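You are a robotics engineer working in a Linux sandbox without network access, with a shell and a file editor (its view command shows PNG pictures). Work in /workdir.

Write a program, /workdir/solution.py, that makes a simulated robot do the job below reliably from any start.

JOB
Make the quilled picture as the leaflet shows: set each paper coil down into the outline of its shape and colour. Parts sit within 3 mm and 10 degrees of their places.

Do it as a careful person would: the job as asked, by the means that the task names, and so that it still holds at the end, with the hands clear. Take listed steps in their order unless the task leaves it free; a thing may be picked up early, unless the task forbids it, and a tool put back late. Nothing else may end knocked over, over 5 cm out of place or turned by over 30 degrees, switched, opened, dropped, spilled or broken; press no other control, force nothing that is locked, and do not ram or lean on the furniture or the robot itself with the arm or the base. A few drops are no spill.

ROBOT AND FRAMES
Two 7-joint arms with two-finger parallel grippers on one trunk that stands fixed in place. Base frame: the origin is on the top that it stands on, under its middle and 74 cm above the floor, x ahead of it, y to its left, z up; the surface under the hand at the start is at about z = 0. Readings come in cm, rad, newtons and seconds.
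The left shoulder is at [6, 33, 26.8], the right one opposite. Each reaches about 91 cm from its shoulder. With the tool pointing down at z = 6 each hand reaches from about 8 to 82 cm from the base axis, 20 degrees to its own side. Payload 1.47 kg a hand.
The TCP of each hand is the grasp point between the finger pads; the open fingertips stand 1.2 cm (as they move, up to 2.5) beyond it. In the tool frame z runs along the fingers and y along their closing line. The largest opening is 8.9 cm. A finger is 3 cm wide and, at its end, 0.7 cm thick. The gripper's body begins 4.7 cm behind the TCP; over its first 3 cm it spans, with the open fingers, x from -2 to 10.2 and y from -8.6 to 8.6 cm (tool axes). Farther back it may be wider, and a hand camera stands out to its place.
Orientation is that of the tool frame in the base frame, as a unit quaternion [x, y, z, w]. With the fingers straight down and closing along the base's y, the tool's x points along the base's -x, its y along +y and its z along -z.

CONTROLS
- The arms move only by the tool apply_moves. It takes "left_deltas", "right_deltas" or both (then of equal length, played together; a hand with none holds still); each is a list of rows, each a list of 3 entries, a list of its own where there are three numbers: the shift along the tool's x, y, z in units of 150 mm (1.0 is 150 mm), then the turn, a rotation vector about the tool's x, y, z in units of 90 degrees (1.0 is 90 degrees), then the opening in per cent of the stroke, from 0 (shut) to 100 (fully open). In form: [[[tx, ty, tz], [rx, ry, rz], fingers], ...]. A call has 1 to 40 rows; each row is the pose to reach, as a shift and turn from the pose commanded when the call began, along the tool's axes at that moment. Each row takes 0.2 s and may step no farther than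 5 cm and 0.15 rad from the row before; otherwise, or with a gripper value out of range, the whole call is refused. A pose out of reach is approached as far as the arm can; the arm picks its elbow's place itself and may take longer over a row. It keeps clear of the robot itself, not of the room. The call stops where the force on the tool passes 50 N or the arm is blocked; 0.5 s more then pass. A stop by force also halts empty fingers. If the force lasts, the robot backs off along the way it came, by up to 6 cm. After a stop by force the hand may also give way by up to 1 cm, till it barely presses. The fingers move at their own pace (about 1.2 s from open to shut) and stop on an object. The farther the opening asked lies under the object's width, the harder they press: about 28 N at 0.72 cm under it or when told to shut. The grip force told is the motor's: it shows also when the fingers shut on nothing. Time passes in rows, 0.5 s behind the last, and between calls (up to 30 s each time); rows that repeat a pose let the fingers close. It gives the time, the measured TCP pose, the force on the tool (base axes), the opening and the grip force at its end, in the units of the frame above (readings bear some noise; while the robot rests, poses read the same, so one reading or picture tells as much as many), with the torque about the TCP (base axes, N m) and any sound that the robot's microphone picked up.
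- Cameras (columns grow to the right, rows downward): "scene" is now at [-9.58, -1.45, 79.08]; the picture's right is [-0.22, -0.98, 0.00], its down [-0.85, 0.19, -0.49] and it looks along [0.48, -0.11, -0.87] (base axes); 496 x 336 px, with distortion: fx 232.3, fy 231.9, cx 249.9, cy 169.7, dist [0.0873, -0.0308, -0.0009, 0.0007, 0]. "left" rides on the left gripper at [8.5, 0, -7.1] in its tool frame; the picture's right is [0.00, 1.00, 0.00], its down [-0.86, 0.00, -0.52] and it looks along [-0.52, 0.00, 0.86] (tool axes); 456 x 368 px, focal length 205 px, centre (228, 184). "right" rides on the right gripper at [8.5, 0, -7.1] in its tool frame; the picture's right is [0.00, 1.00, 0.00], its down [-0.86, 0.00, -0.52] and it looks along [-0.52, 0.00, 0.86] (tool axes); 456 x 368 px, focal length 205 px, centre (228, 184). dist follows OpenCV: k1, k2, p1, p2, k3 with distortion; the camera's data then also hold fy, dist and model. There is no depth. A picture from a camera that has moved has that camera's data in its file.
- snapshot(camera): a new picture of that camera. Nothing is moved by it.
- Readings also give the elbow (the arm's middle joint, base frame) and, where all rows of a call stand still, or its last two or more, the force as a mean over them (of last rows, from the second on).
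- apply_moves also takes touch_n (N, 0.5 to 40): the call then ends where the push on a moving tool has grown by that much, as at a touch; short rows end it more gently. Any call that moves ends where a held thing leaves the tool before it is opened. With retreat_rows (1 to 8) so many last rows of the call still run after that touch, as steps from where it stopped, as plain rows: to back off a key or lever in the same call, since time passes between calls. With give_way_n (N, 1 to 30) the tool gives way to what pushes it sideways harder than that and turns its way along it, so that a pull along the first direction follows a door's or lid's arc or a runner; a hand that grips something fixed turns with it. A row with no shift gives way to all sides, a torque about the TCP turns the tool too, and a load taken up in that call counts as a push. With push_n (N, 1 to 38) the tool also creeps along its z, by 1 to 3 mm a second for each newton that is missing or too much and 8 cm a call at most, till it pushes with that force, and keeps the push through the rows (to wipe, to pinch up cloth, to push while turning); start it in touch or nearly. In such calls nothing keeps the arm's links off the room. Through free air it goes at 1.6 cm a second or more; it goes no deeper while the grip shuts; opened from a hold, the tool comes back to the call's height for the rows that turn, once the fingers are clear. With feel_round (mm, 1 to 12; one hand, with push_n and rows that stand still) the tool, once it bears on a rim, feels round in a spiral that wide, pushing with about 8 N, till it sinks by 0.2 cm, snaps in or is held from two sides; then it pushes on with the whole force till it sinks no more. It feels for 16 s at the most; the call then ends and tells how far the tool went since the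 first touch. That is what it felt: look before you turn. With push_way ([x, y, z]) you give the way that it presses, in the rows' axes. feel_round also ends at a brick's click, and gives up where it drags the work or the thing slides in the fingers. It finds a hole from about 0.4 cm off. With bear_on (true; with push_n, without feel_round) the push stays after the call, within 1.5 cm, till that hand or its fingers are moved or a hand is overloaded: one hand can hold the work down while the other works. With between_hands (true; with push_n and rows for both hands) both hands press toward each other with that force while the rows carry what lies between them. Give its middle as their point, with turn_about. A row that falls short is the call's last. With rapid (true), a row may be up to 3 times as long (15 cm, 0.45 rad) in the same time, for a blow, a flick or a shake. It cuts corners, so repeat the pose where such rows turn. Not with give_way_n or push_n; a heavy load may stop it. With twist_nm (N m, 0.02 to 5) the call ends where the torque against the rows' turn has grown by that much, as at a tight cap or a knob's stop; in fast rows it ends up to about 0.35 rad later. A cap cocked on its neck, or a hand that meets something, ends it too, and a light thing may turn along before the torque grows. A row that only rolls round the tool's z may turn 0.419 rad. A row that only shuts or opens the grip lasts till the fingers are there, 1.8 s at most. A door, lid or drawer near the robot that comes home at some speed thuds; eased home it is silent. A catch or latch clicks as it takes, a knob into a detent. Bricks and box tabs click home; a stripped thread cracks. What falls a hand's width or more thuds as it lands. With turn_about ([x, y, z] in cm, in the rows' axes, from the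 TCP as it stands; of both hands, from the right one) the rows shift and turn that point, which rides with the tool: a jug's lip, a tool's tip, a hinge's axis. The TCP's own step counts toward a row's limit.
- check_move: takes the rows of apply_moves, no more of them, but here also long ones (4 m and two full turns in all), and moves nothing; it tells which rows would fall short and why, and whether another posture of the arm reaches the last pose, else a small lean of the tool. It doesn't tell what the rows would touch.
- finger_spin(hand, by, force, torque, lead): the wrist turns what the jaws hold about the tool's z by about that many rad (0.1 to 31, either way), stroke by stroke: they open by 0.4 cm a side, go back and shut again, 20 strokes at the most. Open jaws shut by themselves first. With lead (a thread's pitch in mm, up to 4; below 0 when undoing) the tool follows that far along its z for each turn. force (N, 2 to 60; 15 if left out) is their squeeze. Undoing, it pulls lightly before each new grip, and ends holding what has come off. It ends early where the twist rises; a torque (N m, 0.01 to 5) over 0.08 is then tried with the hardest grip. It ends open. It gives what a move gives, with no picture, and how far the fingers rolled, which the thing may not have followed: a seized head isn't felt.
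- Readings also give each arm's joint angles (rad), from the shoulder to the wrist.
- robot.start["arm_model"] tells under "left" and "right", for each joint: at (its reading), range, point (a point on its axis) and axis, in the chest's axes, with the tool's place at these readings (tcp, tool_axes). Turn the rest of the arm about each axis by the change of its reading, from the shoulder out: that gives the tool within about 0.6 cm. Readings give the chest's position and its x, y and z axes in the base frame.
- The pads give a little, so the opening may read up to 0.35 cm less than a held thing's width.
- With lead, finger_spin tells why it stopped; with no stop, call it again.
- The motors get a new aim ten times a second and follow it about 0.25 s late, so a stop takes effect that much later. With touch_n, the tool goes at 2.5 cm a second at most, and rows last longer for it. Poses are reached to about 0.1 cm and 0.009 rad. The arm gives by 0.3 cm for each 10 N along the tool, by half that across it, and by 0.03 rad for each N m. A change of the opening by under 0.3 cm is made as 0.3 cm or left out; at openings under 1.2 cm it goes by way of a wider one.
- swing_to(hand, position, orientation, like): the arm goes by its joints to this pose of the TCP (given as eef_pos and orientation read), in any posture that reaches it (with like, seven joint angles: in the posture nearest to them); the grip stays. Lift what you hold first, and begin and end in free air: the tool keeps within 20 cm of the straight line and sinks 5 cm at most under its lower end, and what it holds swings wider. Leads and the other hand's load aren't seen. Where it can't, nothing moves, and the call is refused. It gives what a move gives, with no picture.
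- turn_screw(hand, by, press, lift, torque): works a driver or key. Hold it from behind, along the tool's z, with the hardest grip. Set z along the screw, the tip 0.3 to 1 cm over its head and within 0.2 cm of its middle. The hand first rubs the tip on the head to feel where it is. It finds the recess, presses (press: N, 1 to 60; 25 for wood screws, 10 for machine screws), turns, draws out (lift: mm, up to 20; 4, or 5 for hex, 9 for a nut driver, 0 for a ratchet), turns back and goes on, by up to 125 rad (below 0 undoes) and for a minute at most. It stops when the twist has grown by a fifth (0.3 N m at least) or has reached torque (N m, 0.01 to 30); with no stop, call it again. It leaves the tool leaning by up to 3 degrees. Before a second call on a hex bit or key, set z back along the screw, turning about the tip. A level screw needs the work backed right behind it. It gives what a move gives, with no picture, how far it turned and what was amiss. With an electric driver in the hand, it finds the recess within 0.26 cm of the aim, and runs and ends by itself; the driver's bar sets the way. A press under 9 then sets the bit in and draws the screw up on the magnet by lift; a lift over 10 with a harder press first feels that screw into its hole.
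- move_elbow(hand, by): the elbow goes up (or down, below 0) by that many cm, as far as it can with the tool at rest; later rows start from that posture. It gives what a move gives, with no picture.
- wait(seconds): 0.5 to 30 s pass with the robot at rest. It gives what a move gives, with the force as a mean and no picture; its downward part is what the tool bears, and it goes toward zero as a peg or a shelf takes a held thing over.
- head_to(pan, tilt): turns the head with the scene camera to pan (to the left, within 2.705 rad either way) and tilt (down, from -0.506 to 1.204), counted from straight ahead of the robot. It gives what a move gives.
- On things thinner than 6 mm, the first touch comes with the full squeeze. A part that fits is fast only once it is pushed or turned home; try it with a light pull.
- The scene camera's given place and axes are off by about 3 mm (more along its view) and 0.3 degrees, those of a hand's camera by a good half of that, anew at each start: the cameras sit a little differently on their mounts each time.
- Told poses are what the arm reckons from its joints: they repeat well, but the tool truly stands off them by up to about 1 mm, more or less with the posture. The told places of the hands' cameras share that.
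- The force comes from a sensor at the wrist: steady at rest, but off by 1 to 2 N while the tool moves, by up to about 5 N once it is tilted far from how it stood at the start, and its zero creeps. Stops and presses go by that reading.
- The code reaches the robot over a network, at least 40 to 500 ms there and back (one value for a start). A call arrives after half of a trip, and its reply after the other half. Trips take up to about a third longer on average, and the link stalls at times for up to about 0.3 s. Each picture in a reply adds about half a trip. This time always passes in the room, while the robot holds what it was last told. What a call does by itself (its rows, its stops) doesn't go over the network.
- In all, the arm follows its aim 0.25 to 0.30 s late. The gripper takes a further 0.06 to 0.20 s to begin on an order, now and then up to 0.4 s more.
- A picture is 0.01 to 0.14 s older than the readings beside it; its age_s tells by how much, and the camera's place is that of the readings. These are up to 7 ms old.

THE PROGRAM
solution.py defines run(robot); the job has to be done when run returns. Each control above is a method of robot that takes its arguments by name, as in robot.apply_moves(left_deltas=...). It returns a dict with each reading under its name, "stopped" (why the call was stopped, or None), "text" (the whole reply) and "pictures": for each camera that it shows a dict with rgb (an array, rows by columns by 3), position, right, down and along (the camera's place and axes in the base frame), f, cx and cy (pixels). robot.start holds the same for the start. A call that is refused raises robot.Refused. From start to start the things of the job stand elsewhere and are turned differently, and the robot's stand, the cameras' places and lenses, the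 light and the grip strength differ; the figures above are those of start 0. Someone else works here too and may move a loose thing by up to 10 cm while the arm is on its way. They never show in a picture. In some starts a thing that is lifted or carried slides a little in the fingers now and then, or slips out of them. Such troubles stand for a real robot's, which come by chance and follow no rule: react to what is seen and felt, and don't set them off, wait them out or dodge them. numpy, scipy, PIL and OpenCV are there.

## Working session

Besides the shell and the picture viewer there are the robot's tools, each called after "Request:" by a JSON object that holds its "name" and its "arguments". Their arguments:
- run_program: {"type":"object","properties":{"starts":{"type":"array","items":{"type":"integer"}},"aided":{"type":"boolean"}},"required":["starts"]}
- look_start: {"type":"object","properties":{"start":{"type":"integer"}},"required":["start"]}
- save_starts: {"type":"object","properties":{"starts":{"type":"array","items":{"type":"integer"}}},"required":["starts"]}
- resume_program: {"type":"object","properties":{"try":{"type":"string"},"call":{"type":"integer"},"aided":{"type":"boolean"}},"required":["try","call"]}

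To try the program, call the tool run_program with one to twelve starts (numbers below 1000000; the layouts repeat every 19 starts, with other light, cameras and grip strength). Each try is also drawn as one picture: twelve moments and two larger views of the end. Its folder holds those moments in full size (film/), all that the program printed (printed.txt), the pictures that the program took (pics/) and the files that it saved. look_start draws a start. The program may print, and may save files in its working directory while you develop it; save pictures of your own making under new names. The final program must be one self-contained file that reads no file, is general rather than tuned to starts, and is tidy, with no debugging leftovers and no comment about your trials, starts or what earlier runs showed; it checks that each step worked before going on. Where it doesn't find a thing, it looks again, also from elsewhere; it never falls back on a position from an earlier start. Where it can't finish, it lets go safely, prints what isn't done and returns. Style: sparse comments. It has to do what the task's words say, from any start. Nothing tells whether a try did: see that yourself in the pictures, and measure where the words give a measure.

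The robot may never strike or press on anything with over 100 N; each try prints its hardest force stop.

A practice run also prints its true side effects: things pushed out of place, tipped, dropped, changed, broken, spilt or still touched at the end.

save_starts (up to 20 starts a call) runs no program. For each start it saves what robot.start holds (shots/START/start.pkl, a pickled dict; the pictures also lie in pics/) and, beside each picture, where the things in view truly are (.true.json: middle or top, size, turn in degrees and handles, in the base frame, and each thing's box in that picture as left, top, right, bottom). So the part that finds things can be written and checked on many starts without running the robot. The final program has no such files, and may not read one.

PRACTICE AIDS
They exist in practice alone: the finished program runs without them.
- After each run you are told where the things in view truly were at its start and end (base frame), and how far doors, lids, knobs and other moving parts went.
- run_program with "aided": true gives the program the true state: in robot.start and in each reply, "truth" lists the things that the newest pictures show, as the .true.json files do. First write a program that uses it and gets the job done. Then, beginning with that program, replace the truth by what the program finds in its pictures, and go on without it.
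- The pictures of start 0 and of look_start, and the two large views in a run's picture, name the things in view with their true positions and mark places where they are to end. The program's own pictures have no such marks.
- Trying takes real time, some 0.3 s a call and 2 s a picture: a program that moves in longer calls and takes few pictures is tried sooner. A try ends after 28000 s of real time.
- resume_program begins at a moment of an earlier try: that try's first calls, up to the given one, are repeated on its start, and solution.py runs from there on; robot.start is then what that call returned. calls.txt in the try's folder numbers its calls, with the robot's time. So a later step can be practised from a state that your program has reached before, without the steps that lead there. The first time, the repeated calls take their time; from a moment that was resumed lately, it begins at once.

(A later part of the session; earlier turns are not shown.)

```bash
cd /workdir && cat src/c_spot.py src/d_table.py src/e_hand.py
```

```text
GRAIN_CELL = 0.05


def resting_poses(colour, lying):
    """The ways in which a coil can rest on a level surface at z = 0."""
    form, length, width, _ = KINDS[colour]
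    pointed = form in ('petal', 'wing')
    if lying:
        slope = math.asin(width / (2 * length - width)) if pointed else 0.0
        rest = rigid((0, 0, width / 2), (0, -slope, 0)) @ rigid(turn=(np.pi / 2, 0, 0))
    else:
        rest = rigid((0, 0, COIL_HEIGHT / 2))
    span = 360 if pointed else 1 if form == 'round' and not lying else 180
    return [flat(0, 0, 0, math.radians(degrees)) @ rest for degrees in range(0, span, 15)]


def match_shape(view, colour, evidence, foot, poses):
    """Slides the coil's image in each pose over the evidence round a foot point; gives the pose that covers most."""
    centre = view.project(foot + (0, 0, COIL_HEIGHT / 2))
    scale = view.f / max(3.0, (foot - view.camera[:3, 3]) @ view.camera[:3, 2])
    half = int(scale * (0.5 * KINDS[colour].length + 1.3)) + 2
    slack = int(scale * 1.6) + 2
    corner = np.round(centre).astype(int) - half
    size = 2 * (half + slack) + 1
    patch = cv2.warpAffine(evidence, np.float32([[1, 0, slack - corner[0]], [0, 1, slack - corner[1]]]), (size, size))
    best = (None, -np.inf)
    for pose in poses:
        T = rigid(foot - np.r_[carry(pose, prism(colour).mean(0))[:2], 0]) @ pose
        template = view.paint(np.zeros((2 * half + 1,) * 2, np.float32), [carry(T, prism(colour))], corner)
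        _, score, _, place = cv2.minMaxLoc(cv2.matchTemplate(patch, template, cv2.TM_CCORR))
        if score > best[1]:
            T[:3, 3] = view.ground(view.project(T[:3, 3]) + np.array(place) - slack, T[2, 3])[0]
            best = (T, score)
    return best[0]


def coverage(view, colour, T, evidence, hidden):
    """Share of a coil's image that is in sight, and how much more its colour shows inside that image than round it."""
    inside = view.paint(np.zeros(hidden.shape, np.uint8), [carry(T, prism(colour))])
    area = cv2.contourArea(cv2.convexHull(view.project(carry(T, prism(colour))).astype(np.float32)))
    kernel = np.ones((3, 3), np.uint8)
    ring = (cv2.dilate(inside, kernel, iterations=4) > cv2.dilate(inside, kernel)) & (hidden == 0)
    core = (cv2.erode(inside, kernel) > 0) & (hidden == 0)
    if core.sum() < 4 or ring.sum() < 4:
        return 0.0, 0.0
    seen = min(1.0, (inside > hidden).sum() / area)
    return seen, float((evidence[core] > -0.3).mean() - (evidence[ring] > 0.4).mean())


def spot_coils(view, colour, hidden, floor):
    """Poses and scores of this colour's coils; floor gives the surface's height at a place, or None if none can lie there."""
    evidence = np.where(hidden > 0, 0, view.evidence(colour)).astype(np.float32)
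    blobs = cv2.morphologyEx((evidence > 0.35).astype(np.uint8), cv2.MORPH_OPEN, np.ones((2, 2), np.uint8))
    count, _, stats, centres = cv2.connectedComponentsWithStats(blobs)
    found, taken = [], np.zeros_like(hidden)
    for k in sorted(range(1, count), key=lambda k: -stats[k, cv2.CC_STAT_AREA])[:12]:
        foot = view.ground(centres[k], MAT_Z + COIL_HEIGHT / 2)[0]
        distance = np.linalg.norm(foot - view.camera[:3, 3])
        area = stats[k, cv2.CC_STAT_AREA] * (distance / view.f) ** 2
        if floor(foot) is None or taken[tuple(np.round(centres[k][::-1]).astype(int))] or not 0.7 < area < 40:
            continue
        z = floor(foot)
        foot = view.ground(centres[k], z + COIL_HEIGHT / 2)[0] - (0, 0, COIL_HEIGHT / 2)
        best = (None, 0.0)
        for lying in (False, True) if distance < 25 else (False,):
            T = match_shape(view, colour, evidence, foot, resting_poses(colour, lying))
            agree = 0.7
            if distance < 45:
                T, agree = fit_coil([view], colour, T, LEVEL, reaches=(3, 1.5, 1.5))
            seen, contrast = coverage(view, colour, T, evidence, hidden)
            score = min(seen / 0.6, 1.0) * contrast * (0.5 + 0.5 * agree) - 0.05 * lying
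            if score > best[1]:
                best = (T, score)
            if score > 0.9:
                break
        if best[1] > 0.45:
            found.append(best)
            view.paint(taken, [carry(best[0], prism(colour))])
    return found


def grain(view, colour, T, margin):
    """The direction of the lines on a coil's top face, drawn in the coil's frame; it hardly changes with the light."""
    _, length, width, _ = KINDS[colour]
    middle = T @ rigid(((contour(colour)[0][:, 0].min() + contour(colour)[0][:, 0].max()) / 2, 0, 0))
    top, seen = view.top_view(middle, (length / 2 + margin, width / 2 + margin), GRAIN_CELL, COIL_HEIGHT / 2)
    shade = cv2.GaussianBlur(np.log(top.sum(-1) + 0.08), (0, 0), 1.0)
    gy, gx = np.gradient(shade)
    field = np.stack([gx ** 2 - gy ** 2, 2 * gx * gy], -1) / (gx ** 2 + gy ** 2 + 0.03 ** 2)[..., None]
    return (field * cv2.erode(seen.astype(np.uint8), np.ones((5, 5), np.uint8))[..., None]).astype(np.float32)


def displacement(sample, view, colour, T):
    """How far either end of a coil's top shows from where pose T would put it, and how well the top is recognised."""
    field = grain(view, colour, T, 0.8)
    ring = contour(colour, 0.08)[0][:, :2]
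    ring = (ring - (ring.min(0) + ring.max(0)) / 2) / GRAIN_CELL + (np.array(sample.shape[1::-1]) - 1) / 2
    face = cv2.fillConvexPoly(np.zeros(sample.shape[:2], np.float32), np.round(ring).astype(np.int32), 1)
    ramp = np.linspace(0, 1, sample.shape[1], dtype=np.float32)
    shifts, scores = [], []
    for weight in (ramp, 1 - ramp) if KINDS[colour].form != 'round' else (1,):
        template = sample * (face * weight ** 2)[..., None]
        match = cv2.matchTemplate(field, template, cv2.TM_CCORR) / ((template * sample).sum() + 1e-6)
        _, score, _, (u, v) = cv2.minMaxLoc(match)
        du, dv = (peak(line[None], np.arange(len(line)) - (len(line) - 1) / 2)[0][0] for line in (match[v], match[:, u]))
        shifts.append(GRAIN_CELL * np.array([du, dv]))
        scores.append(score)
    return np.array(shifts), min(scores)
# ---------------------------------------------------------------- what lies where

class Coil:
    def __init__(self, colour, pose, distance=0.0, score=1.0):
        self.colour, self.pose, self.distance, self.score = colour, pose, distance, score
        self.failed, self.grain = [], None

    @property
    def solid(self):
        return carry(self.pose, prism(self.colour))


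class Obstacle:
    """An upright convex block round some points."""

    def __init__(self, points, owner=None):
        ring = cv2.convexHull(points[:, :2].astype(np.float32))[:, 0].astype(float)
        ring = cv2.approxPolyDP(ring.astype(np.float32), 0.02, True)[:, 0].astype(float)
        sides = unit(np.roll(ring, -1, 0) - ring)
        self.normals = np.c_[sides[:, 1], -sides[:, 0]]
        self.offsets = (self.normals * ring).sum(1)
        self.top, self.owner = points[:, 2].max(), owner

    def gap(self, points):
        """Least clearance of the points; heights are known better than places, so they count double."""
        beside = (points[:, :2] @ self.normals.T - self.offsets).max(1)
        return float(np.maximum(beside, 2 * (points[:, 2] - self.top)).min())


def border(size, width, z0, z1):
    x, y = np.array(size) / 2
    return [box(-x, -x + width, -y, y, z0, z1), box(x - width, x, -y, y, z0, z1),
            box(-x, x, -y, -y + width, z0, z1), box(-x, x, y - width, y, z0, z1)]


class Table:
    def __init__(self, board, tray):
        self.board, self.tray = board, tray
        self.coils, self.filled = [], set()

    def empty_outlines(self, colour):
        return [i for i, outline in enumerate(OUTLINES) if outline[0] == colour and i not in self.filled]

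    def seated(self):
        return [Coil(OUTLINES[i][0], self.board @ seat(i)) for i in self.filled]

    def solids(self, but=None):
        return [coil.solid for coil in self.seated() + self.coils if coil is not but]

    def on_board(self, point, margin=0.0):
        return bool((np.abs(carry(inverse(self.board), point)[:2]) < np.array(BOARD_SIZE) / 2 + margin).all())

    def in_tray(self, point, margin=0.0):
        return bool((np.abs(carry(inverse(self.tray), point)[:2]) < np.array(TRAY_SIZE) / 2 + margin).all())

    def floor(self, point):
        if self.overhang(np.array([[point[0], point[1], 0.0]])) > 0 or point[0] < -5:
            return None
        return CANVAS_Z if self.on_board(point) else MAT_Z if self.in_tray(point, 0.3) else 0.0

    def overhang(self, points):
        """How far the points reach into the space kept for the leaflet, which leans back behind the tray, or the walls."""
        x, y, z = carry(inverse(self.tray), points).T
        limit = np.minimum(TRAY_SIZE[0] / 2 + 2.4 + 0.47 * z + 2 * np.maximum(np.abs(y) - 30, 0), 32)
        return float(np.maximum(x - limit, np.abs(y) - 58).max())

    def obstacles(self):
        x, y = np.array(BOARD_SIZE) / 2
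        outer = np.array(TRAY_SIZE) + 2 * TRAY_RIM_WIDTH
        blocks = [Obstacle(carry(self.board, box(-x, x, -y, y, 0, RIM_Z))), Obstacle(box(-200, 200, -200, 200, -1, 0)),
                  Obstacle(carry(self.tray, box(-outer[0] / 2, outer[0] / 2, -outer[1] / 2, outer[1] / 2, 0, MAT_Z)))]
        blocks += [Obstacle(carry(self.tray, b)) for b in border(outer, TRAY_RIM_WIDTH, 0, TRAY_RIM_Z)]
        return blocks + [Obstacle(coil.solid, coil) for coil in self.seated() + self.coils]

    def lookalikes(self, colour):
        """Parts of the picture itself that have a coil's colour."""
        parts = [coil.solid for coil in self.seated()]
        for i in self.empty_outlines(colour):
            ring = carry(self.board @ seat(i), contour(colour, 0.3)[0])
            parts.append(np.vstack([at_height(ring, CANVAS_Z), at_height(ring, RIM_Z)]))
        if colour in ('brown', 'orange', 'red'):
            parts += [carry(self.board, b) for b in border(np.add(BOARD_SIZE, 0.2), FRAME_WIDTH + 0.2, MAT_Z, RIM_Z + 0.1)]
        return parts

    def update(self, view, held=()):
        """Takes the loose coils of a picture into the list, and strikes those whose place it shows to be bare."""
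        eye = view.camera[:3, 3]
        for colour in KINDS:
            if not self.empty_outlines(colour):
                self.coils = [coil for coil in self.coils if coil.colour != colour]
                continue
            hidden = view.cover(self.lookalikes(colour) + list(held), 1)
            unseen = [coil for coil in self.coils if coil.colour == colour]
            for pose, score in spot_coils(view, colour, hidden, self.floor):
                distance = float(np.linalg.norm(pose[:3, 3] - eye))
                coil = min(unseen, key=lambda coil: apart(coil.pose, pose), default=None)
                if coil is None or apart(coil.pose, pose) > 2.5:
                    self.coils.append(Coil(colour, pose, distance, score))
                    continue
                unseen.remove(coil)
                better = distance / score ** 2 < 1.3 * coil.distance / coil.score ** 2
                if better or apart(coil.pose, pose) > 0.05 * distance / score:
                    coil.pose, coil.distance, coil.score = pose, distance, score
            for coil in unseen:
                if np.linalg.norm(coil.pose[:3, 3] - eye) < max(22.0, coil.distance):
                    others = view.cover(self.lookalikes(colour) + list(held) + self.solids(coil), 1)
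                    seen, contrast = coverage(view, colour, coil.pose, view.evidence(colour), others)
                    if seen > 0.6 and contrast < 0.3:
                        self.coils.remove(coil)


# ---------------------------------------------------------------- the hands

STROKE = 8.87
TRAVEL_Z = 7.8
WRIST_LENGTH, WRIST_OFFSET = 24.67, 7.6
NEAREST_WRIST, FARTHEST_WRIST = 14.0, 63.3
WRIST_TURN = math.radians(152)
POINT_DOWN = np.diag([1.0, -1.0, -1.0, 1.0])


def tool_pose(position, yaw, tilt=(0, 0)):
    """The tool pointing down with its camera toward yaw, then tilted by a level rotation vector."""
    return rigid(position, (tilt[0], tilt[1], 0)) @ rigid(turn=(0, 0, yaw)) @ POINT_DOWN


def yaw_and_tilt(tool):
    axis = np.cross((0, 0, -1), tool[:3, 2])
    tilt = unit(axis) * math.atan2(np.linalg.norm(axis), -tool[2, 2])
    return heading(rigid(turn=-tilt) @ tool), tilt[:2]


def hand_corners(opening):
    """Outermost points of the camera, the finger links, the body and the fingertips, in the tool frame."""
    links, tips = 4.4 + opening / 2, 0.7 + opening / 2
    return np.vstack([box(7, 10.4, -2.2, 2.2, -4.5, -8), box(-2.2, 2.2, -links, links, -3.5, -8),
                      box(-4, 4, -5.5, 5.5, -7, -15), box(-1.5, 1.5, -tips, tips, 0, 2.5)])


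def finger_points(opening):
    """Points over the end faces of both fingers and of their thicker roots, in the tool frame."""
    tip = fingertip(opening)
    across = [(0.0, tip), (0.35, tip), (0.7, tip), (1.0, tip - 1.5), (1.3, tip - 1.5), (2.6, tip - 3.2)]
    half = np.array([(x, opening / 2 + y, z) for x in np.linspace(-1.5, 1.5, 13) for y, z in across])
    return np.vstack([half, half * (1, -1, 1)])


class Hand:
    def __init__(self, robot, side, table):
        self.robot, self.side, self.table = robot, side, table
        self.sign = 1 if side == 'left' else -1
        self.shoulder = np.array([6.0, 33.0 * self.sign, 26.8])
        self.correction, self.white = np.eye(4), None
        self.bias = np.zeros(3)
        self.opening = STROKE
        self.hold = None
        self.read(robot.start)

    def read(self, reply):
        self.pose = rigid(self.bias + reply[self.side + '_eef_pos'],
                          Rotation.from_quat(reply[self.side + '_orientation']).as_rotvec())
        self.width, self.squeeze = reply[self.side + '_gripper_width'], reply[self.side + '_grip_force']
        self.force = np.array(reply[self.side + '_ft_force'], float)
        self.elbow = np.array(reply[self.side + '_elbow'], float)
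        self.stopped = reply['stopped']

    def snapshot(self):
        return self.robot.snapshot(camera=self.side)['pictures'][self.side]

    def look(self):
        view = View(self.snapshot(), self.white, self.correction, self.width)
        self.bias += 0.4 * np.clip(view.tool[:3, 3] - self.pose[:3, 3], -0.2, 0.2)
        self.pose = view.tool
        return view

    def bearing(self, point):
        return math.atan2(point[1] - self.shoulder[1], point[0] - self.shoulder[0])

    def turn(self, tool):
        """The wrist's turn: zero where the camera stands on the side away from the shoulder."""
        return wrap(yaw_and_tilt(tool)[0] - self.bearing(tool[:3, 3]))

    def wrist(self, tool):
        """The wrist joint's distance from the arm's upright axis, and from the shoulder."""
        flange = tool[:3, 3] - WRIST_LENGTH * tool[:3, 2] - self.shoulder
        out = np.hypot(*flange[:2])
        slope = math.atan2(-(tool[:2, 2] @ flange[:2]) / out, -tool[2, 2])
        radius = out - WRIST_OFFSET * math.cos(slope)
        return radius, math.hypot(radius, flange[2] + WRIST_OFFSET * math.sin(slope))

    def reaches(self, tool, opening):
        radius, stretch = self.wrist(tool)
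        corners = carry(tool, hand_corners(opening))
        return (radius >= NEAREST_WRIST and stretch <= FARTHEST_WRIST and abs(self.turn(tool)) <= WRIST_TURN
                and self.table.overhang(corners) <= 0 and corners[:24, 2].min() > 4.0)

    def path(self, start, end):
        """Poses from start to end that unwind the wrist the right way and bend round the shoulder and the leaflet."""
        turns = self.turn(start), self.turn(end)
        tilts = yaw_and_tilt(start)[1], yaw_and_tilt(end)[1]
        nearest = min(NEAREST_WRIST + 0.3, self.wrist(start)[0], self.wrist(end)[0])
        corners = hand_corners(max(self.opening, self.width))
        poses = []
        for t in np.linspace(0, 1, 61):
            position = start[:3, 3] + t * (end[:3, 3] - start[:3, 3])
            spare = min(1.0, 8 * t, 8 * (1 - t))
            for _ in range(6):
                bearing = self.bearing(position)
                pose = tool_pose(position, bearing + turns[0] + t * (turns[1] - turns[0]),
                                 tilts[0] + t * (tilts[1] - tilts[0]))
                outward = nearest + spare - self.wrist(pose)[0]
                back = self.table.overhang(carry(pose, corners)) + 0.7 * spare if 0 < t < 1 else 0.0
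                if max(outward, back) < 0.01:
                    break
                position = position + max(outward, 0) * np.array([math.cos(bearing), math.sin(bearing), 0])
                position = position - min(max(back, 0), 4.0) * self.table.tray[:3, 0]
            poses.append(pose)
        return poses

    def rows(self, poses):
        back = inverse(self.pose)
        rows, last = [], np.zeros(3)
        for pose in poses:
            step = twist(back @ pose)
            other_way = step[3:] - 2 * np.pi * unit(step[3:])
            last = min(step[3:], other_way, key=lambda turn: np.linalg.norm(turn - last))
            rows.append([(step[:3] / 15).tolist(), (last / (np.pi / 2)).tolist(), 100 * self.opening / STROKE])
        return rows

    def play(self, poses, **options):
        for k in range(0, len(poses), 40):
            self.read(self.robot.apply_moves(**{self.side + '_deltas': self.rows(poses[k:k + 40])}, **options))
            if self.stopped:
                return False
        return True

    def line(self, start, end, step):
        shift, turn = np.split(twist(inverse(start) @ end), 2)
        count = max(1, math.ceil(np.linalg.norm(shift) / step), math.ceil(np.linalg.norm(turn) / 0.1))
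        return [start @ rigid(shift * k / count, turn * k / count) for k in range(1, count + 1)]

    def slide(self, end, step=1.5, **options):
        return self.play(self.line(self.pose, end, step), **options)

    def route(self, end, quick):
        poses, start = [], self.pose
        if start[2, 3] < TRAVEL_Z - 0.3:
            start = raised(start, TRAVEL_Z - start[2, 3])
            poses = self.line(self.pose, start, 1.4) + [start]
        dense = self.path(start, end)
        steps = np.array([twist(inverse(a) @ b) for a, b in zip(dense, dense[1:])])
        effort = np.maximum(np.linalg.norm(steps[:, :3], axis=1) / 4.4,
                            np.linalg.norm(steps[:, 3:], axis=1) / (0.24 if quick else 0.135))
        done = np.r_[0, np.cumsum(effort + 1e-6)]
        ease = min(0.35, done[-1] / 3)
        marks = np.r_[np.linspace(ease, done[-1] - ease, math.ceil(done[-1] - 2 * ease) + 1), done[-1]]
        for place in np.interp(marks, done, np.arange(len(dense))):
            k = min(int(place), len(steps) - 1)
            poses.append(dense[k] @ rigid(*np.split(steps[k] * (place - k), 2)))
        return poses

    def travel(self, end):
        """Rises clear of the coils and goes to a pose at or above the travel height; tells whether it got there."""
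        quick = self.hold is None
        self.play(self.route(end, quick), **({'rapid': True} if quick else {}))
        miss = twist(inverse(self.pose) @ end)
        return np.linalg.norm(miss[:3]) < 0.8 and np.linalg.norm(miss[3:]) < 0.06

    def could_travel(self, end, last):
        dense = self.path(raised(self.pose, max(0.0, TRAVEL_Z - self.pose[2, 3])), end)
        return 'every row is in reach' in self.robot.check_move(
            **{self.side + '_deltas': self.rows(dense[10::10] + [last])})['text']

    def set_opening(self, opening):
        self.opening = float(np.clip(opening, 0, STROKE))
        self.play([self.pose])

    def grips(self):
        return self.squeeze > 4 and self.width > self.opening + 0.1

    def raise_elbow(self):
        """Brings the elbow back up where it has swung to one side."""
        bearing = self.bearing(self.pose[:3, 3] - WRIST_LENGTH * self.pose[:3, 2])
        if abs((self.elbow - self.shoulder) @ (-math.sin(bearing), math.cos(bearing), 0)) > 7:
            try:
                self.read(self.robot.move_elbow(hand=self.side, by=20))
            except self.robot.Refused:
                pass


def raised(T, height):
    return rigid((0, 0, height)) @ T
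```

```bash
cd /workdir && cat src/f_plan.py src/g_job.py devlog.py dev_tail.py build.py lib.py
```

```text
# ---------------------------------------------------------------- choosing a grip

Grasp = namedtuple('Grasp', 'cost coil hand tool width opening hold')
Target = namedtuple('Target', 'cost outline rest')
RELEASE = 0.45
LEAST_GAP = 0.18
DETOUR_COST = 25.0


def clearance(obstacles, tool, opening, but=None):
    points = carry(tool, finger_points(opening))
    return min(block.gap(points) for block in obstacles if but is None or block.owner is not but)


def tightness(gap):
    return 25 * max(0.0, 0.7 - gap) ** 2


def nearby(obstacles, point):
    return [block for block in obstacles if block.gap(np.array([[point[0], point[1], -9.0]])) < 7]


def travel_cost(hand, start, end):
    return max(apart(start, end) / 22, abs(hand.turn(start) - hand.turn(end)) / 0.8)


def needed_tilt(hand, point):
    """The least outward lean that keeps the wrist far enough from the arm's own base."""
    bearing = hand.bearing(point)
    for degrees in [0] + list(range(4, 40, 2)):
        tilt = math.radians(degrees) * np.array([-math.sin(bearing), math.cos(bearing)])
        tool = tool_pose(point, bearing, tilt) @ rigid((0, 0, -2.4))
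        if hand.wrist(tool)[0] > NEAREST_WRIST + (0.8 if degrees else 0.0):
            break
    return tilt


def settled(hold):
    """A coil's pose in the tool frame once the flat pads have squared it up."""
    roll = math.asin(hold[1, 2]) * -np.sign(hold[2, 2])
    return nudged(hold, np.r_[0, 0, 0, -roll, 0, 0])


def grasps(coil, hand):
    """Ways for the hand to take a standing coil by its upper part, with the jaws on opposite sides."""
    tilt = needed_tilt(hand, coil.pose[:3, 3])
    round_coil = KINDS[coil.colour].form == 'round'
    top = carry(coil.pose, at_height(contour(coil.colour)[0], COIL_HEIGHT / 2))
    for degrees in range(0, 360, 15):
        axes = tool_pose(coil.pose[:3, 3], heading(coil.pose) + math.radians(degrees), tilt)
        ring = carry(inverse(axes), top)
        one, other = ring[ring[:, 1].argmin()], ring[ring[:, 1].argmax()]
        width = other[1] - one[1]
        if abs(other[0] - one[0]) > 0.2 * width:
            continue
        roll = abs(axes[:3, 1] @ coil.pose[:3, 2])
        cost = 40 * roll + (0 if round_coil or degrees % 180 == 0 else 2) + 8 * (width > KINDS[coil.colour].width + 0.4)
        cost += 4 * max(0.0, abs(hand.turn(axes)) - 2.2)
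        for shift, shift_cost in ((0, 0), (0.5, 0.6), (-0.5, 0.6), (0.95, 2.5), (-0.95, 2.5)):
            for depth, depth_cost in ((0.8, 0), (0.42, 5)):
                for spare, spare_cost in ((1.1, 0), (0.6, 2.5)):
                    opening = width + spare + 2 * depth * roll
                    centre = (one + other) / 2 + (shift, 0, 0)
                    centre[2] = max(one[2], other[2]) + depth - fingertip(width)
                    tool = axes @ rigid(centre)
                    repeats = sum(apart(tool, old) < 1 and abs(wrap(heading(tool) - heading(old))) < 0.4
                                  for old in coil.failed)
                    yield Grasp(cost + shift_cost + depth_cost + spare_cost + 12 * repeats, coil, hand, tool, width,
                                opening, settled(inverse(tool) @ coil.pose))


def twins(colour):
    """Turns about its own axis after which a coil looks the same."""
    step = {'round': 20, 'leaf': 180, 'oval': 180}.get(KINDS[colour].form, 360)
    return [flat(0, 0, 0, math.radians(degrees)) for degrees in range(0, 360, step)]


class Planner:
    """Weighs grips and outlines against each other for the table as it lies now; costs are roughly seconds."""

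    def __init__(self, table):
        self.table = table
        self.obstacles = table.obstacles()
        self.round_outline = {}

    def target(self, hand, colour, hold, width, start):
        """The best empty outline for a coil held like this, or None."""
        if lean(hold) > math.radians(5):
            return None
        options = []
        for index in self.table.empty_outlines(colour):
            rest = self.table.board @ seat(index)
            for twin in twins(colour):
                tool = rest @ twin @ inverse(hold)
                cost = travel_cost(hand, start, tool) + 4 * max(0.0, abs(hand.turn(tool)) - 2.2)
                options.append((cost + 0.5 * max(0.0, hand.wrist(tool)[1] - 56), index, twin, tool))
        best = None
        for cost, index, twin, tool in sorted(options, key=lambda option: option[0]):
            if best and cost >= best.cost:
                break
            if not hand.reaches(tool, width + RELEASE):
                continue
            if index not in self.round_outline:
                self.round_outline[index] = nearby(self.obstacles, tool[:3, 3])
            blocks = self.round_outline[index]
            gap = min(clearance(blocks, tool, width), clearance(blocks, tool, width + RELEASE))
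            beside = [block for block in blocks if block.owner]
            cost += tightness(clearance(beside, tool, width + RELEASE)) if beside else 0
            if gap > LEAST_GAP and (not best or cost < best.cost):
                best = Target(cost, index, seat(index) @ twin)
        return best

    def grasp(self, coils, hands, barred=()):
        """The best grip on any of the coils, and whether it also serves to set the coil into an outline."""
        options = []
        for coil in coils:
            blocks = nearby(self.obstacles, coil.pose[:3, 3])
            across = carry(inverse(self.table.tray), coil.pose[:3, 3])[1]
            for hand in hands:
                if hand.sign * across > -24:
                    detour = 8 * (hand.sign * across < -14) + 3 * (hand.pose[2, 3] > 15)
                    options += [(g.cost + detour + 0.6 * travel_cost(hand, hand.pose, g.tool), g, blocks)
                                for g in grasps(coil, hand)]
        best = (np.inf, None, False)
        for cost, g, blocks in sorted(options, key=lambda option: option[0]):
            if cost + 1 >= best[0]:
                break
            if not g.hand.reaches(g.tool, g.opening) or any(np.allclose(g.tool[:3, :3], T[:3, :3]) for T in barred):
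                continue
            gap = min(clearance(blocks, g.tool, opening, g.coil) for opening in (g.width, g.opening))
            if gap > LEAST_GAP:
                target = lean(g.tool) < 0.02 and self.target(g.hand, g.coil.colour, g.hold, g.width, g.tool)
                cost += tightness(gap) + (target.cost if target else DETOUR_COST)
                best = min(best, (cost, g, bool(target)), key=lambda option: option[0])
        return best[1:]

    def spot(self, hand, hands):
        """A free place on the mat for the held coil, from which it can be taken to an outline in one go."""
        table, hold = self.table, hand.hold
        blocks = [block for block in self.obstacles if block.top > MAT_Z + 0.1]
        options = []
        for x in np.arange(-11, 11.1, 1.5):
            for y in np.arange(-36, 36.1, 1.5):
                point = carry(table.tray, [(x, y, MAT_Z + COIL_HEIGHT / 2)])
                room = min(block.gap(point - (0, 0, 9)) for block in blocks)
                if room > 3.3 and hand.sign * y > -22:
                    away = np.hypot(*(point[0, :2] - hand.pose[:2, 3]))
                    options.append((away / 20 + 1.5 * max(0.0, 5 - room) + max(0.0, abs(y) - 22) / 8, point[0]))
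        fallback, tried = None, 0
        for _, point in sorted(options, key=lambda option: option[0]):
            poses = [flat(*point, math.radians(degrees)) for degrees in range(0, 360, 45)]
            for rest in sorted(poses, key=lambda rest: abs(hand.turn(rest @ inverse(hold.pose)) - 0.6 * hand.turn(hand.pose))):
                tool = rest @ inverse(hold.pose)
                if hand.reaches(tool, hand.width + 1) and hand.wrist(tool)[0] > NEAREST_WRIST + 1.5:
                    fallback = rest if fallback is None else fallback
                    tried += 1
                    if self.grasp([Coil(hold.colour, rest)], hands)[1]:
                        return rest
            if tried > 150:
                break
        return fallback
# ---------------------------------------------------------------- the job

# Places to look from: x and y in the tray's frame, height, and the direction in which the camera stands out (degrees).
VIEWPOINTS = ((0, 22, 15, 90), (9, 10, 14, 180), (-8, 24, 16, 0), (-13, 8, 16, 0), (0, 0, 13, 90), (-6, 40, 18, 0),
              (4, 38, 16, -90), (10, 26, 16, 180))
IN_HAND = (0.15, 0.05, 0.02, 1e-4, 1e-4, 0.08)
TILTED = (0.15, 0.1, 0.2, 0.03, 0.1, 0.15)


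class Hold:
    """A coil between the fingers: its pose in the tool frame, whether that is exact, and how its top looks."""

    def __init__(self, colour, pose, exact, gripped, top):
        self.colour, self.pose, self.exact, self.gripped, self.top = colour, pose, exact, gripped, top
        self.solid = carry(pose, prism(colour))

    def slid(self, view):
        shifts, score = displacement(self.gripped, view.from_tool(), self.colour, self.pose)
        print('slid?', shifts.ravel(), score)
        return np.abs(shifts).max() > 0.06 or score < 0.25


class Job:
    def __init__(self, robot):
        self.robot = robot
        self.table = Table(None, None)
        self.hands = [Hand(robot, side, self.table) for side in ('left', 'right')]

    def other(self, hand):
        return self.hands[hand is self.hands[0]]

    # ------------------------------------------------------------ finding things

    def find_board(self):
        picture = self.robot.start['pictures']['scene']
        view = View(picture, np.median(picture['rgb']))
        board, score = search_board(view, (33, 0), 28, 0.35, np.radians(np.arange(0, 360, 5)))
        board, score = search_board(view, board[:2, 3], 1.5, 0.2, heading(board) + np.radians(np.arange(-4, 4.1)))
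        self.table.board = board
        self.table.tray = search_tray(View(picture, canvas_white(view, board)), board)

    def over_tray(self, hand, x, y, z, yaw):
        """A tool pose given in the tray's frame, mirrored for the right hand and kept clear of the shoulder."""
        position = carry(self.table.tray, (x, hand.sign * y, z))
        away = position[:2] - hand.shoulder[:2]
        position[:2] += unit(away) * max(0.0, 23.5 - np.linalg.norm(away))
        bearing = hand.bearing(position)
        turn = np.clip(wrap(hand.sign * math.radians(yaw) - bearing), -2.4, 2.4)
        return tool_pose(position, bearing + turn)

    def park(self, hand, clear_of=None):
        across = 34.0 if clear_of is None else 26 + hand.sign * carry(inverse(self.table.tray), clear_of)[1]
        pose = self.over_tray(hand, 0, max(34.0, across), 20, 90)
        if hand.sign * (pose[1, 3] - hand.pose[1, 3]) > 1 or hand.pose[2, 3] < 18:
            hand.travel(pose)
            hand.raise_elbow()

    def calibrate(self, hand):
        """Learns the hand camera's colours and true place from pictures of the board all round."""
        centre = self.table.board[:3, 3] + (0, 0, 9.5)
        turns = np.radians([-135, -45, 45, 135]) * (-1 if hand.turn(hand.pose) > 0 else 1)
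        views, boards, whites = [], [], []
        for turn in turns:
            hand.travel(tool_pose(centre, hand.bearing(centre) + turn))
            picture = hand.snapshot()
            view = View(picture, np.median(picture['rgb']), opening=hand.width)
            board, score = search_board(view, centre, 2.5, 0.15, heading(self.table.board) + np.radians(np.arange(-3, 3.1)))
            whites.append(canvas_white(view, board))
            view = View(picture, whites[-1], opening=hand.width)
            board, agree = fit_board(view, board)
            views.append((picture, view))
            boards.append(board)
        hand.white = np.median(whites, 0)
        hand.correction, self.table.board = fit_mount([view for _, view in views], boards, ())
        return [View(picture, hand.white, hand.correction, hand.width) for picture, _ in views]

    def look(self, hand):
        view = hand.look()
        held = [carry(view.tool, hand.hold.solid)] if hand.hold else []
        board, agree = fit_board(view, self.table.board, self.table.solids() + held)
        if agree > 0.5:
            self.table.board = level(board)
        self.table.update(view, held)
        return view

    def prepare(self):
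        self.find_board()
        for hand in self.hands:
            hand.opening = 3.0
            hand.raise_elbow()
        views = []
        for hand in self.hands:
            self.park(self.other(hand))
            views += self.calibrate(hand)
            hand.travel(self.over_tray(hand, *VIEWPOINTS[0]))
            views.append(hand.look())
            self.park(hand)
            views.append(hand.look())
        self.table.tray = fit_tray(views, self.table.tray)
        for view in views:
            self.table.update(view)

    def wanted(self, colours):
        return [coil for coil in self.table.coils if coil.colour in colours and len(coil.failed) < 5]

    def search(self, colours):
        for hand in sorted(self.hands, key=lambda hand: hand.pose[2, 3]):
            for viewpoint in VIEWPOINTS:
                pose = self.over_tray(hand, *viewpoint)
                self.park(self.other(hand), pose[:3, 3])
                hand.opening = 6.0
                hand.travel(pose)
                self.look(hand)
                if self.wanted(colours):
                    return True
        return False

    # ------------------------------------------------------------ picking

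    def pick(self, colours):
        """Takes up a loose coil of one of these colours; gives the hand that holds it, or None."""
        table, barred, seen = self.table, [], None
        for _ in range(12):
            if not self.wanted(colours) and not self.search(colours):
                return None
            grasp = Planner(table).grasp(self.wanted(colours), self.hands, barred)[0]
            if grasp is None:
                return None
            hand, coil, above = grasp.hand, grasp.coil, backed_off(grasp.tool)
            offset = twist(inverse(hand.pose) @ above)
            hand.opening = grasp.opening
            if seen == (hand, coil) and np.linalg.norm(offset[:3]) < 1.3 and np.linalg.norm(offset[3:]) < 0.3:
                if self.grip(grasp):
                    return hand
                coil.failed.append(grasp.tool)
            self.park(self.other(hand), coil.pose[:3, 3])
            if lean(grasp.tool) > 0.02 and not hand.could_travel(above, grasp.tool):
                barred.append(grasp.tool)
                continue
            if not hand.travel(above):
                barred.append(grasp.tool)
            if lean(hand.pose) < 0.05:
                hand.raise_elbow()
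            before = coil.pose
            view = self.look(hand)
            seen = (hand, coil) if coil.pose is not before else None
            if seen:
                coil.grain = grain(view, coil.colour, coil.pose, 0.2)
            elif coil in table.coils:
                coil.failed.append(grasp.tool)
        return None

    def grip(self, grasp):
        hand, coil = grasp.hand, grasp.coil
        above, near = backed_off(grasp.tool), grasp.tool @ rigid((0, 0, -1.4))
        poses = hand.line(hand.pose, above, 0.7) + hand.line(above, near, 1.5) + hand.line(near, grasp.tool, 0.5)
        hand.play(poses, touch_n=6)
        if np.linalg.norm(hand.pose[:3, 3] - grasp.tool[:3, 3]) < 0.35:
            hand.set_opening(grasp.width - 0.4)
            if hand.grips():
                view = hand.look().from_tool()
                guess = settled(inverse(hand.pose) @ coil.pose)
                guess[1, 3] = grasp.hold[1, 3]
                upright = lean(hand.pose) < 0.03 and not self.table.on_board(coil.pose[:3, 3])
                pose, agree = fit_coil([view], coil.colour, guess, IN_HAND if upright else TILTED, reaches=(3, 1.5, 1.5))
                hand.hold = Hold(coil.colour, pose, upright and agree > 0.45 and abs(hand.width - grasp.width) < 0.2,
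                                 grain(view, coil.colour, pose, 0.2), coil.grain)
                self.table.coils.remove(coil)
                return True
            hand.set_opening(grasp.opening)
        hand.slide(backed_off(hand.pose))
        return False

    # ------------------------------------------------------------ putting down

    def still_holds(self, hand):
        """If the coil has left the fingers, opens them and looks for it where it fell."""
        if hand.grips():
            return True
        hand.hold = None
        hand.opening = 5.0
        hand.travel(tool_pose(np.r_[hand.pose[:2, 3], 12], heading(hand.pose)))
        self.look(hand)
        return False

    def let_go(self, hand, spare):
        hand.set_opening(hand.width + spare)
        hand.hold = None
        end = backed_off(hand.pose)
        near = hand.pose @ rigid((0, 0, -1.0))
        hand.play(hand.line(hand.pose, near, 0.5) + hand.line(near, end, 1.5))

    def place(self, hand):
        """Sets the held coil into an outline; where that can't be done from this grip, lays it on the mat."""
        table, hold = self.table, hand.hold
        for _ in range(3):
            target = hold.exact and Planner(table).target(hand, hold.colour, hold.pose, hand.width, hand.pose)
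            if not target:
                break
            self.park(self.other(hand), (table.board @ target.rest)[:3, 3])
            hand.travel(raised(table.board @ target.rest @ inverse(hold.pose), 2.4))
            if not self.still_holds(hand):
                return
            view = hand.look()
            if hold.slid(view):
                break
            board, agree = fit_board(view, table.board, table.solids() + [carry(view.tool, hold.solid)])
            if agree < 0.4:
                continue
            table.board = level(board)
            rest = board @ target.rest
            rest = flat(*rest[:3, 3], heading(rest))
            if self.insert(hand, rest):
                self.let_go(hand, RELEASE)
                view = hand.look()
                board, agree = fit_board(view, table.board, table.solids() + [carry(rest, prism(hold.colour))])
                shifts, score = displacement(hold.top, view, hold.colour, board @ target.rest)
                print('seated', hold.colour, shifts.ravel(), score, agree)
                table.filled.add(target.outline)
                return
            if not self.still_holds(hand):
                return
        self.set_down(hand)

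    def insert(self, hand, rest):
        """Lowers the coil into the outline; tells whether it went all the way down."""
        hold = hand.hold
        goal = rest @ rigid((0.03 * (KINDS[hold.colour].form in ('petal', 'wing')), 0, 0)) @ inverse(hold.pose)
        high, low = raised(goal, hand.pose[2, 3] - goal[2, 3]), raised(goal, 1.0)
        hand.play(hand.line(hand.pose, high, 0.5) + hand.line(high, low, 0.5), touch_n=5)
        if not hand.stopped:
            start = raised(goal, 0.8)
            hand.play([low, start] + hand.line(start, raised(goal, -0.15), 0.12), touch_n=4)
        print('insert', twist(inverse(goal) @ hand.pose)[:3] * 10, hand.force)
        if hand.pose[2, 3] - goal[2, 3] < 0.22 and hand.grips():
            return True
        hand.slide(raised(hand.pose, 1.2), 0.6)
        return False

    def set_down(self, hand):
        table, hold = self.table, hand.hold
        for _ in range(3):
            rest = Planner(table).spot(hand, self.hands)
            goal = rest @ inverse(hold.pose)
            self.park(self.other(hand), goal[:3, 3])
            hand.travel(raised(goal, 4.0))
            if not self.still_holds(hand):
                return
            self.look(hand)
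            if all(apart(coil.pose, rest) > 4.5 for coil in table.coils):
                break
        hand.play(hand.line(hand.pose, raised(goal, 1.6), 1.2) + hand.line(raised(goal, 1.6), raised(goal, -0.5), 0.17),
                  touch_n=4)
        self.let_go(hand, 1.0)
        table.coils.append(Coil(hold.colour, rest, 30.0))

    # ------------------------------------------------------------ the whole picture

    def make_picture(self):
        self.prepare()
        for step in LEAFLET_STEPS:
            for _ in range(24):
                colours = [colour for colour in step if self.table.empty_outlines(colour)]
                hand = colours and self.pick(colours)
                if not hand:
                    break
                self.place(hand)
        for hand in self.hands:
            self.park(hand)


def backed_off(tool):
    """The tool drawn back along its own axis to the travel height."""
    return tool @ rigid((0, 0, min(-2.0, (TRAVEL_Z - tool[2, 3]) / tool[2, 2])))


def run(robot):
    Job(robot).make_picture()
import pickle
np.set_printoptions(precision=2,suppress=True,linewidth=200)
class Logged:
    def __init__(s,robot): s._r=robot; s.start=robot.start; s.Refused=robot.Refused; s.log=[('start',{},robot.start)]; s.t=0
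    def __getattr__(s,n):
        def f(**kw):
            r=getattr(s._r,n)(**kw); s.log.append((n,kw,r)); s.t=r.get('time',s.t)
            if r.get('stopped') and 'as was asked' not in str(r['stopped']): print('   STOP',len(s.log)-1,n,r['stopped'])
            return r
        return f
    def save(s): pickle.dump(s.log,open('log.pkl','wb'))
def _truth(robot,colour,p):
    for n,kw,r in robot.log[::-1]:
        ts=[t for t in r.get('truth',[]) if t['name'].startswith(colour) and np.hypot(*(np.array(t['centre'][:2])-p[:2]))<3]
        if r.get('truth') is not None and n=='snapshot': return [(t['centre'],t['yaw'],t['tilt']) for t in ts]
def _trace(cls,name,fmt):
    f=getattr(cls,name)
    def g(self,*a,**k):
        r=f(self,*a,**k); m=fmt(self,r,*a,**k)
        if m: print(f'[{len(ROBOT.log)-1} {ROBOT.t:.0f}s] {name}',m)
        return r
    setattr(cls,name,g)
def _prep(j,r):
    T=j.table; s=f'board {T.board[:2,3]} {math.degrees(heading(T.board)):.1f} tray {T.tray[:2,3]} {math.degrees(heading(T.tray)):.1f} coils {len(T.coils)} '+' '.join(f'{c.colour[:2]}({c.pose[0,3]:.0f},{c.pose[1,3]:.0f})'+('L' if lean(c.pose)>.5 else '') for c in T.coils)
    ROBOT.cal={h.side:(h.white,h.correction) for h in j.hands}; ROBOT.cal['table']=(T.board,T.tray); pickle.dump(ROBOT.cal,open('cal.pkl','wb'))
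    return s+''.join(f'\n    {h.side} {twist(h.correction)*10} {h.white}' for h in j.hands)
_trace(Job,'prepare',_prep)
_trace(Job,'grip',lambda j,r,g:f"{r} {g.hand.side} {g.coil.colour} at {g.coil.pose[:3,3]} sc {g.coil.score:.2f} cost {g.cost:.1f} lean {math.degrees(lean(g.tool)):.0f} turn {math.degrees(g.hand.turn(g.tool)):.0f} w {g.width:.2f}/{g.hand.width:.2f} F {g.hand.squeeze}"+(f" exact {g.hand.hold.exact} d {twist(inverse(g.hold)@g.hand.hold.pose)*10}" if r else ''))
_trace(Job,'set_down',lambda j,r,h:f"{h.side} {h.pose[:3,3]}")
_trace(Job,'search',lambda j,r,c:f"{c} {r}")
_trace(Job,'still_holds',lambda j,r,h:'' if r else f"LOST {h.pose[:3,3]}")
_trace(Hand,'could_travel',lambda h,r,*a:f"{r} "+('' if r else ROBOT.log[-1][2]['text'][:300]))
_trace(Hand,'travel',lambda h,r,e:'' if r else f"SHORT {h.side} {e[:3,3]} {h.pose[:3,3]} {ROBOT.log[-1][2]['text'][:200]!r}")
_run=run
def run(robot):
    global ROBOT
    ROBOT=Logged(robot)
    try: _run(ROBOT)
    finally: ROBOT.save(); print('calls',{n:sum(l[0]==n for l in ROBOT.log) for n in {l[0] for l in ROBOT.log}})
import sys,glob
s=''.join(open(f).read().rstrip('\n')+'\n\n\n' for f in sorted(glob.glob('/workdir/src/[a-z]_*.py'))).rstrip('\n')+'\n'
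for f in sys.argv[1:]: s+='\n\n'+open(f).read()
open('/workdir/solution.py','w').write(s); compile(s,'solution.py','exec'); print(len(s.splitlines()),'lines')
import pickle, json, glob, sys, os
for _f in sorted(glob.glob('/workdir/src/[a-z]_*.py')): exec(compile(open(_f).read(),_f,'exec'))
np.set_printoptions(precision=3,suppress=True,linewidth=160)
def save(n,im): cv2.imwrite('/workdir/v/'+n+'.png',np.clip(im,0,255).astype(np.uint8)[...,::-1])
def crop(view,centre,half=45,k=4,gain=170):
    c=np.round(centre).astype(int); im=cv2.copyMakeBorder(view.image,200,200,200,200,0)[c[1]-half+200:c[1]+half+200,c[0]-half+200:c[0]+half+200]
    im=np.ascontiguousarray(np.clip(cv2.resize(np.clip(im,0,9)**0.75,None,fx=k,fy=k,interpolation=cv2.INTER_CUBIC)*gain,0,255).astype(np.uint8))
    def dots(px,col):
        for p in px: cv2.circle(im,tuple(np.round((p-c+half+0.5)*k-0.5).astype(int)),1,col,-1)
    return im,dots
def grid(ims,n):
    ims=list(ims)
    while len(ims)%n: ims.append(ims[0]*0)
    return np.vstack([np.hstack(ims[i:i+n]) for i in range(0,len(ims),n)])
def truth(s):
    T={}
    for c in ['scene','left','right']:
        for t in json.load(open(f'/workdir/shots/{s}/pics/000_{c}.true.json'))['things']: T[(t['name'],tuple(t['centre']))]=t
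    return list(T.values())
def true_pose(t):
    c=t['name'].split()[0]; K=KINDS[c]
    return c,flat(*t['centre'],math.radians(t['yaw']))@rigid(((K.length-K.width)/2 if K.form in ('petal','wing') else 0,0,0))
def load(run):
    return pickle.load(open(glob.glob(f'/workdir/runs/{run}*/log.pkl')[0],'rb'))
def shots(L,side=None):
    w={'left':8.87,'right':8.87}
    for i,(n,kw,r) in enumerate(L):
        for s in w: w[s]=r.get(s+'_gripper_width',w[s])
        if n=='snapshot' and kw['camera']!='scene' and side in (None,kw['camera']): yield i,kw['camera'],r['pictures'][kw['camera']],w[kw['camera']]
```

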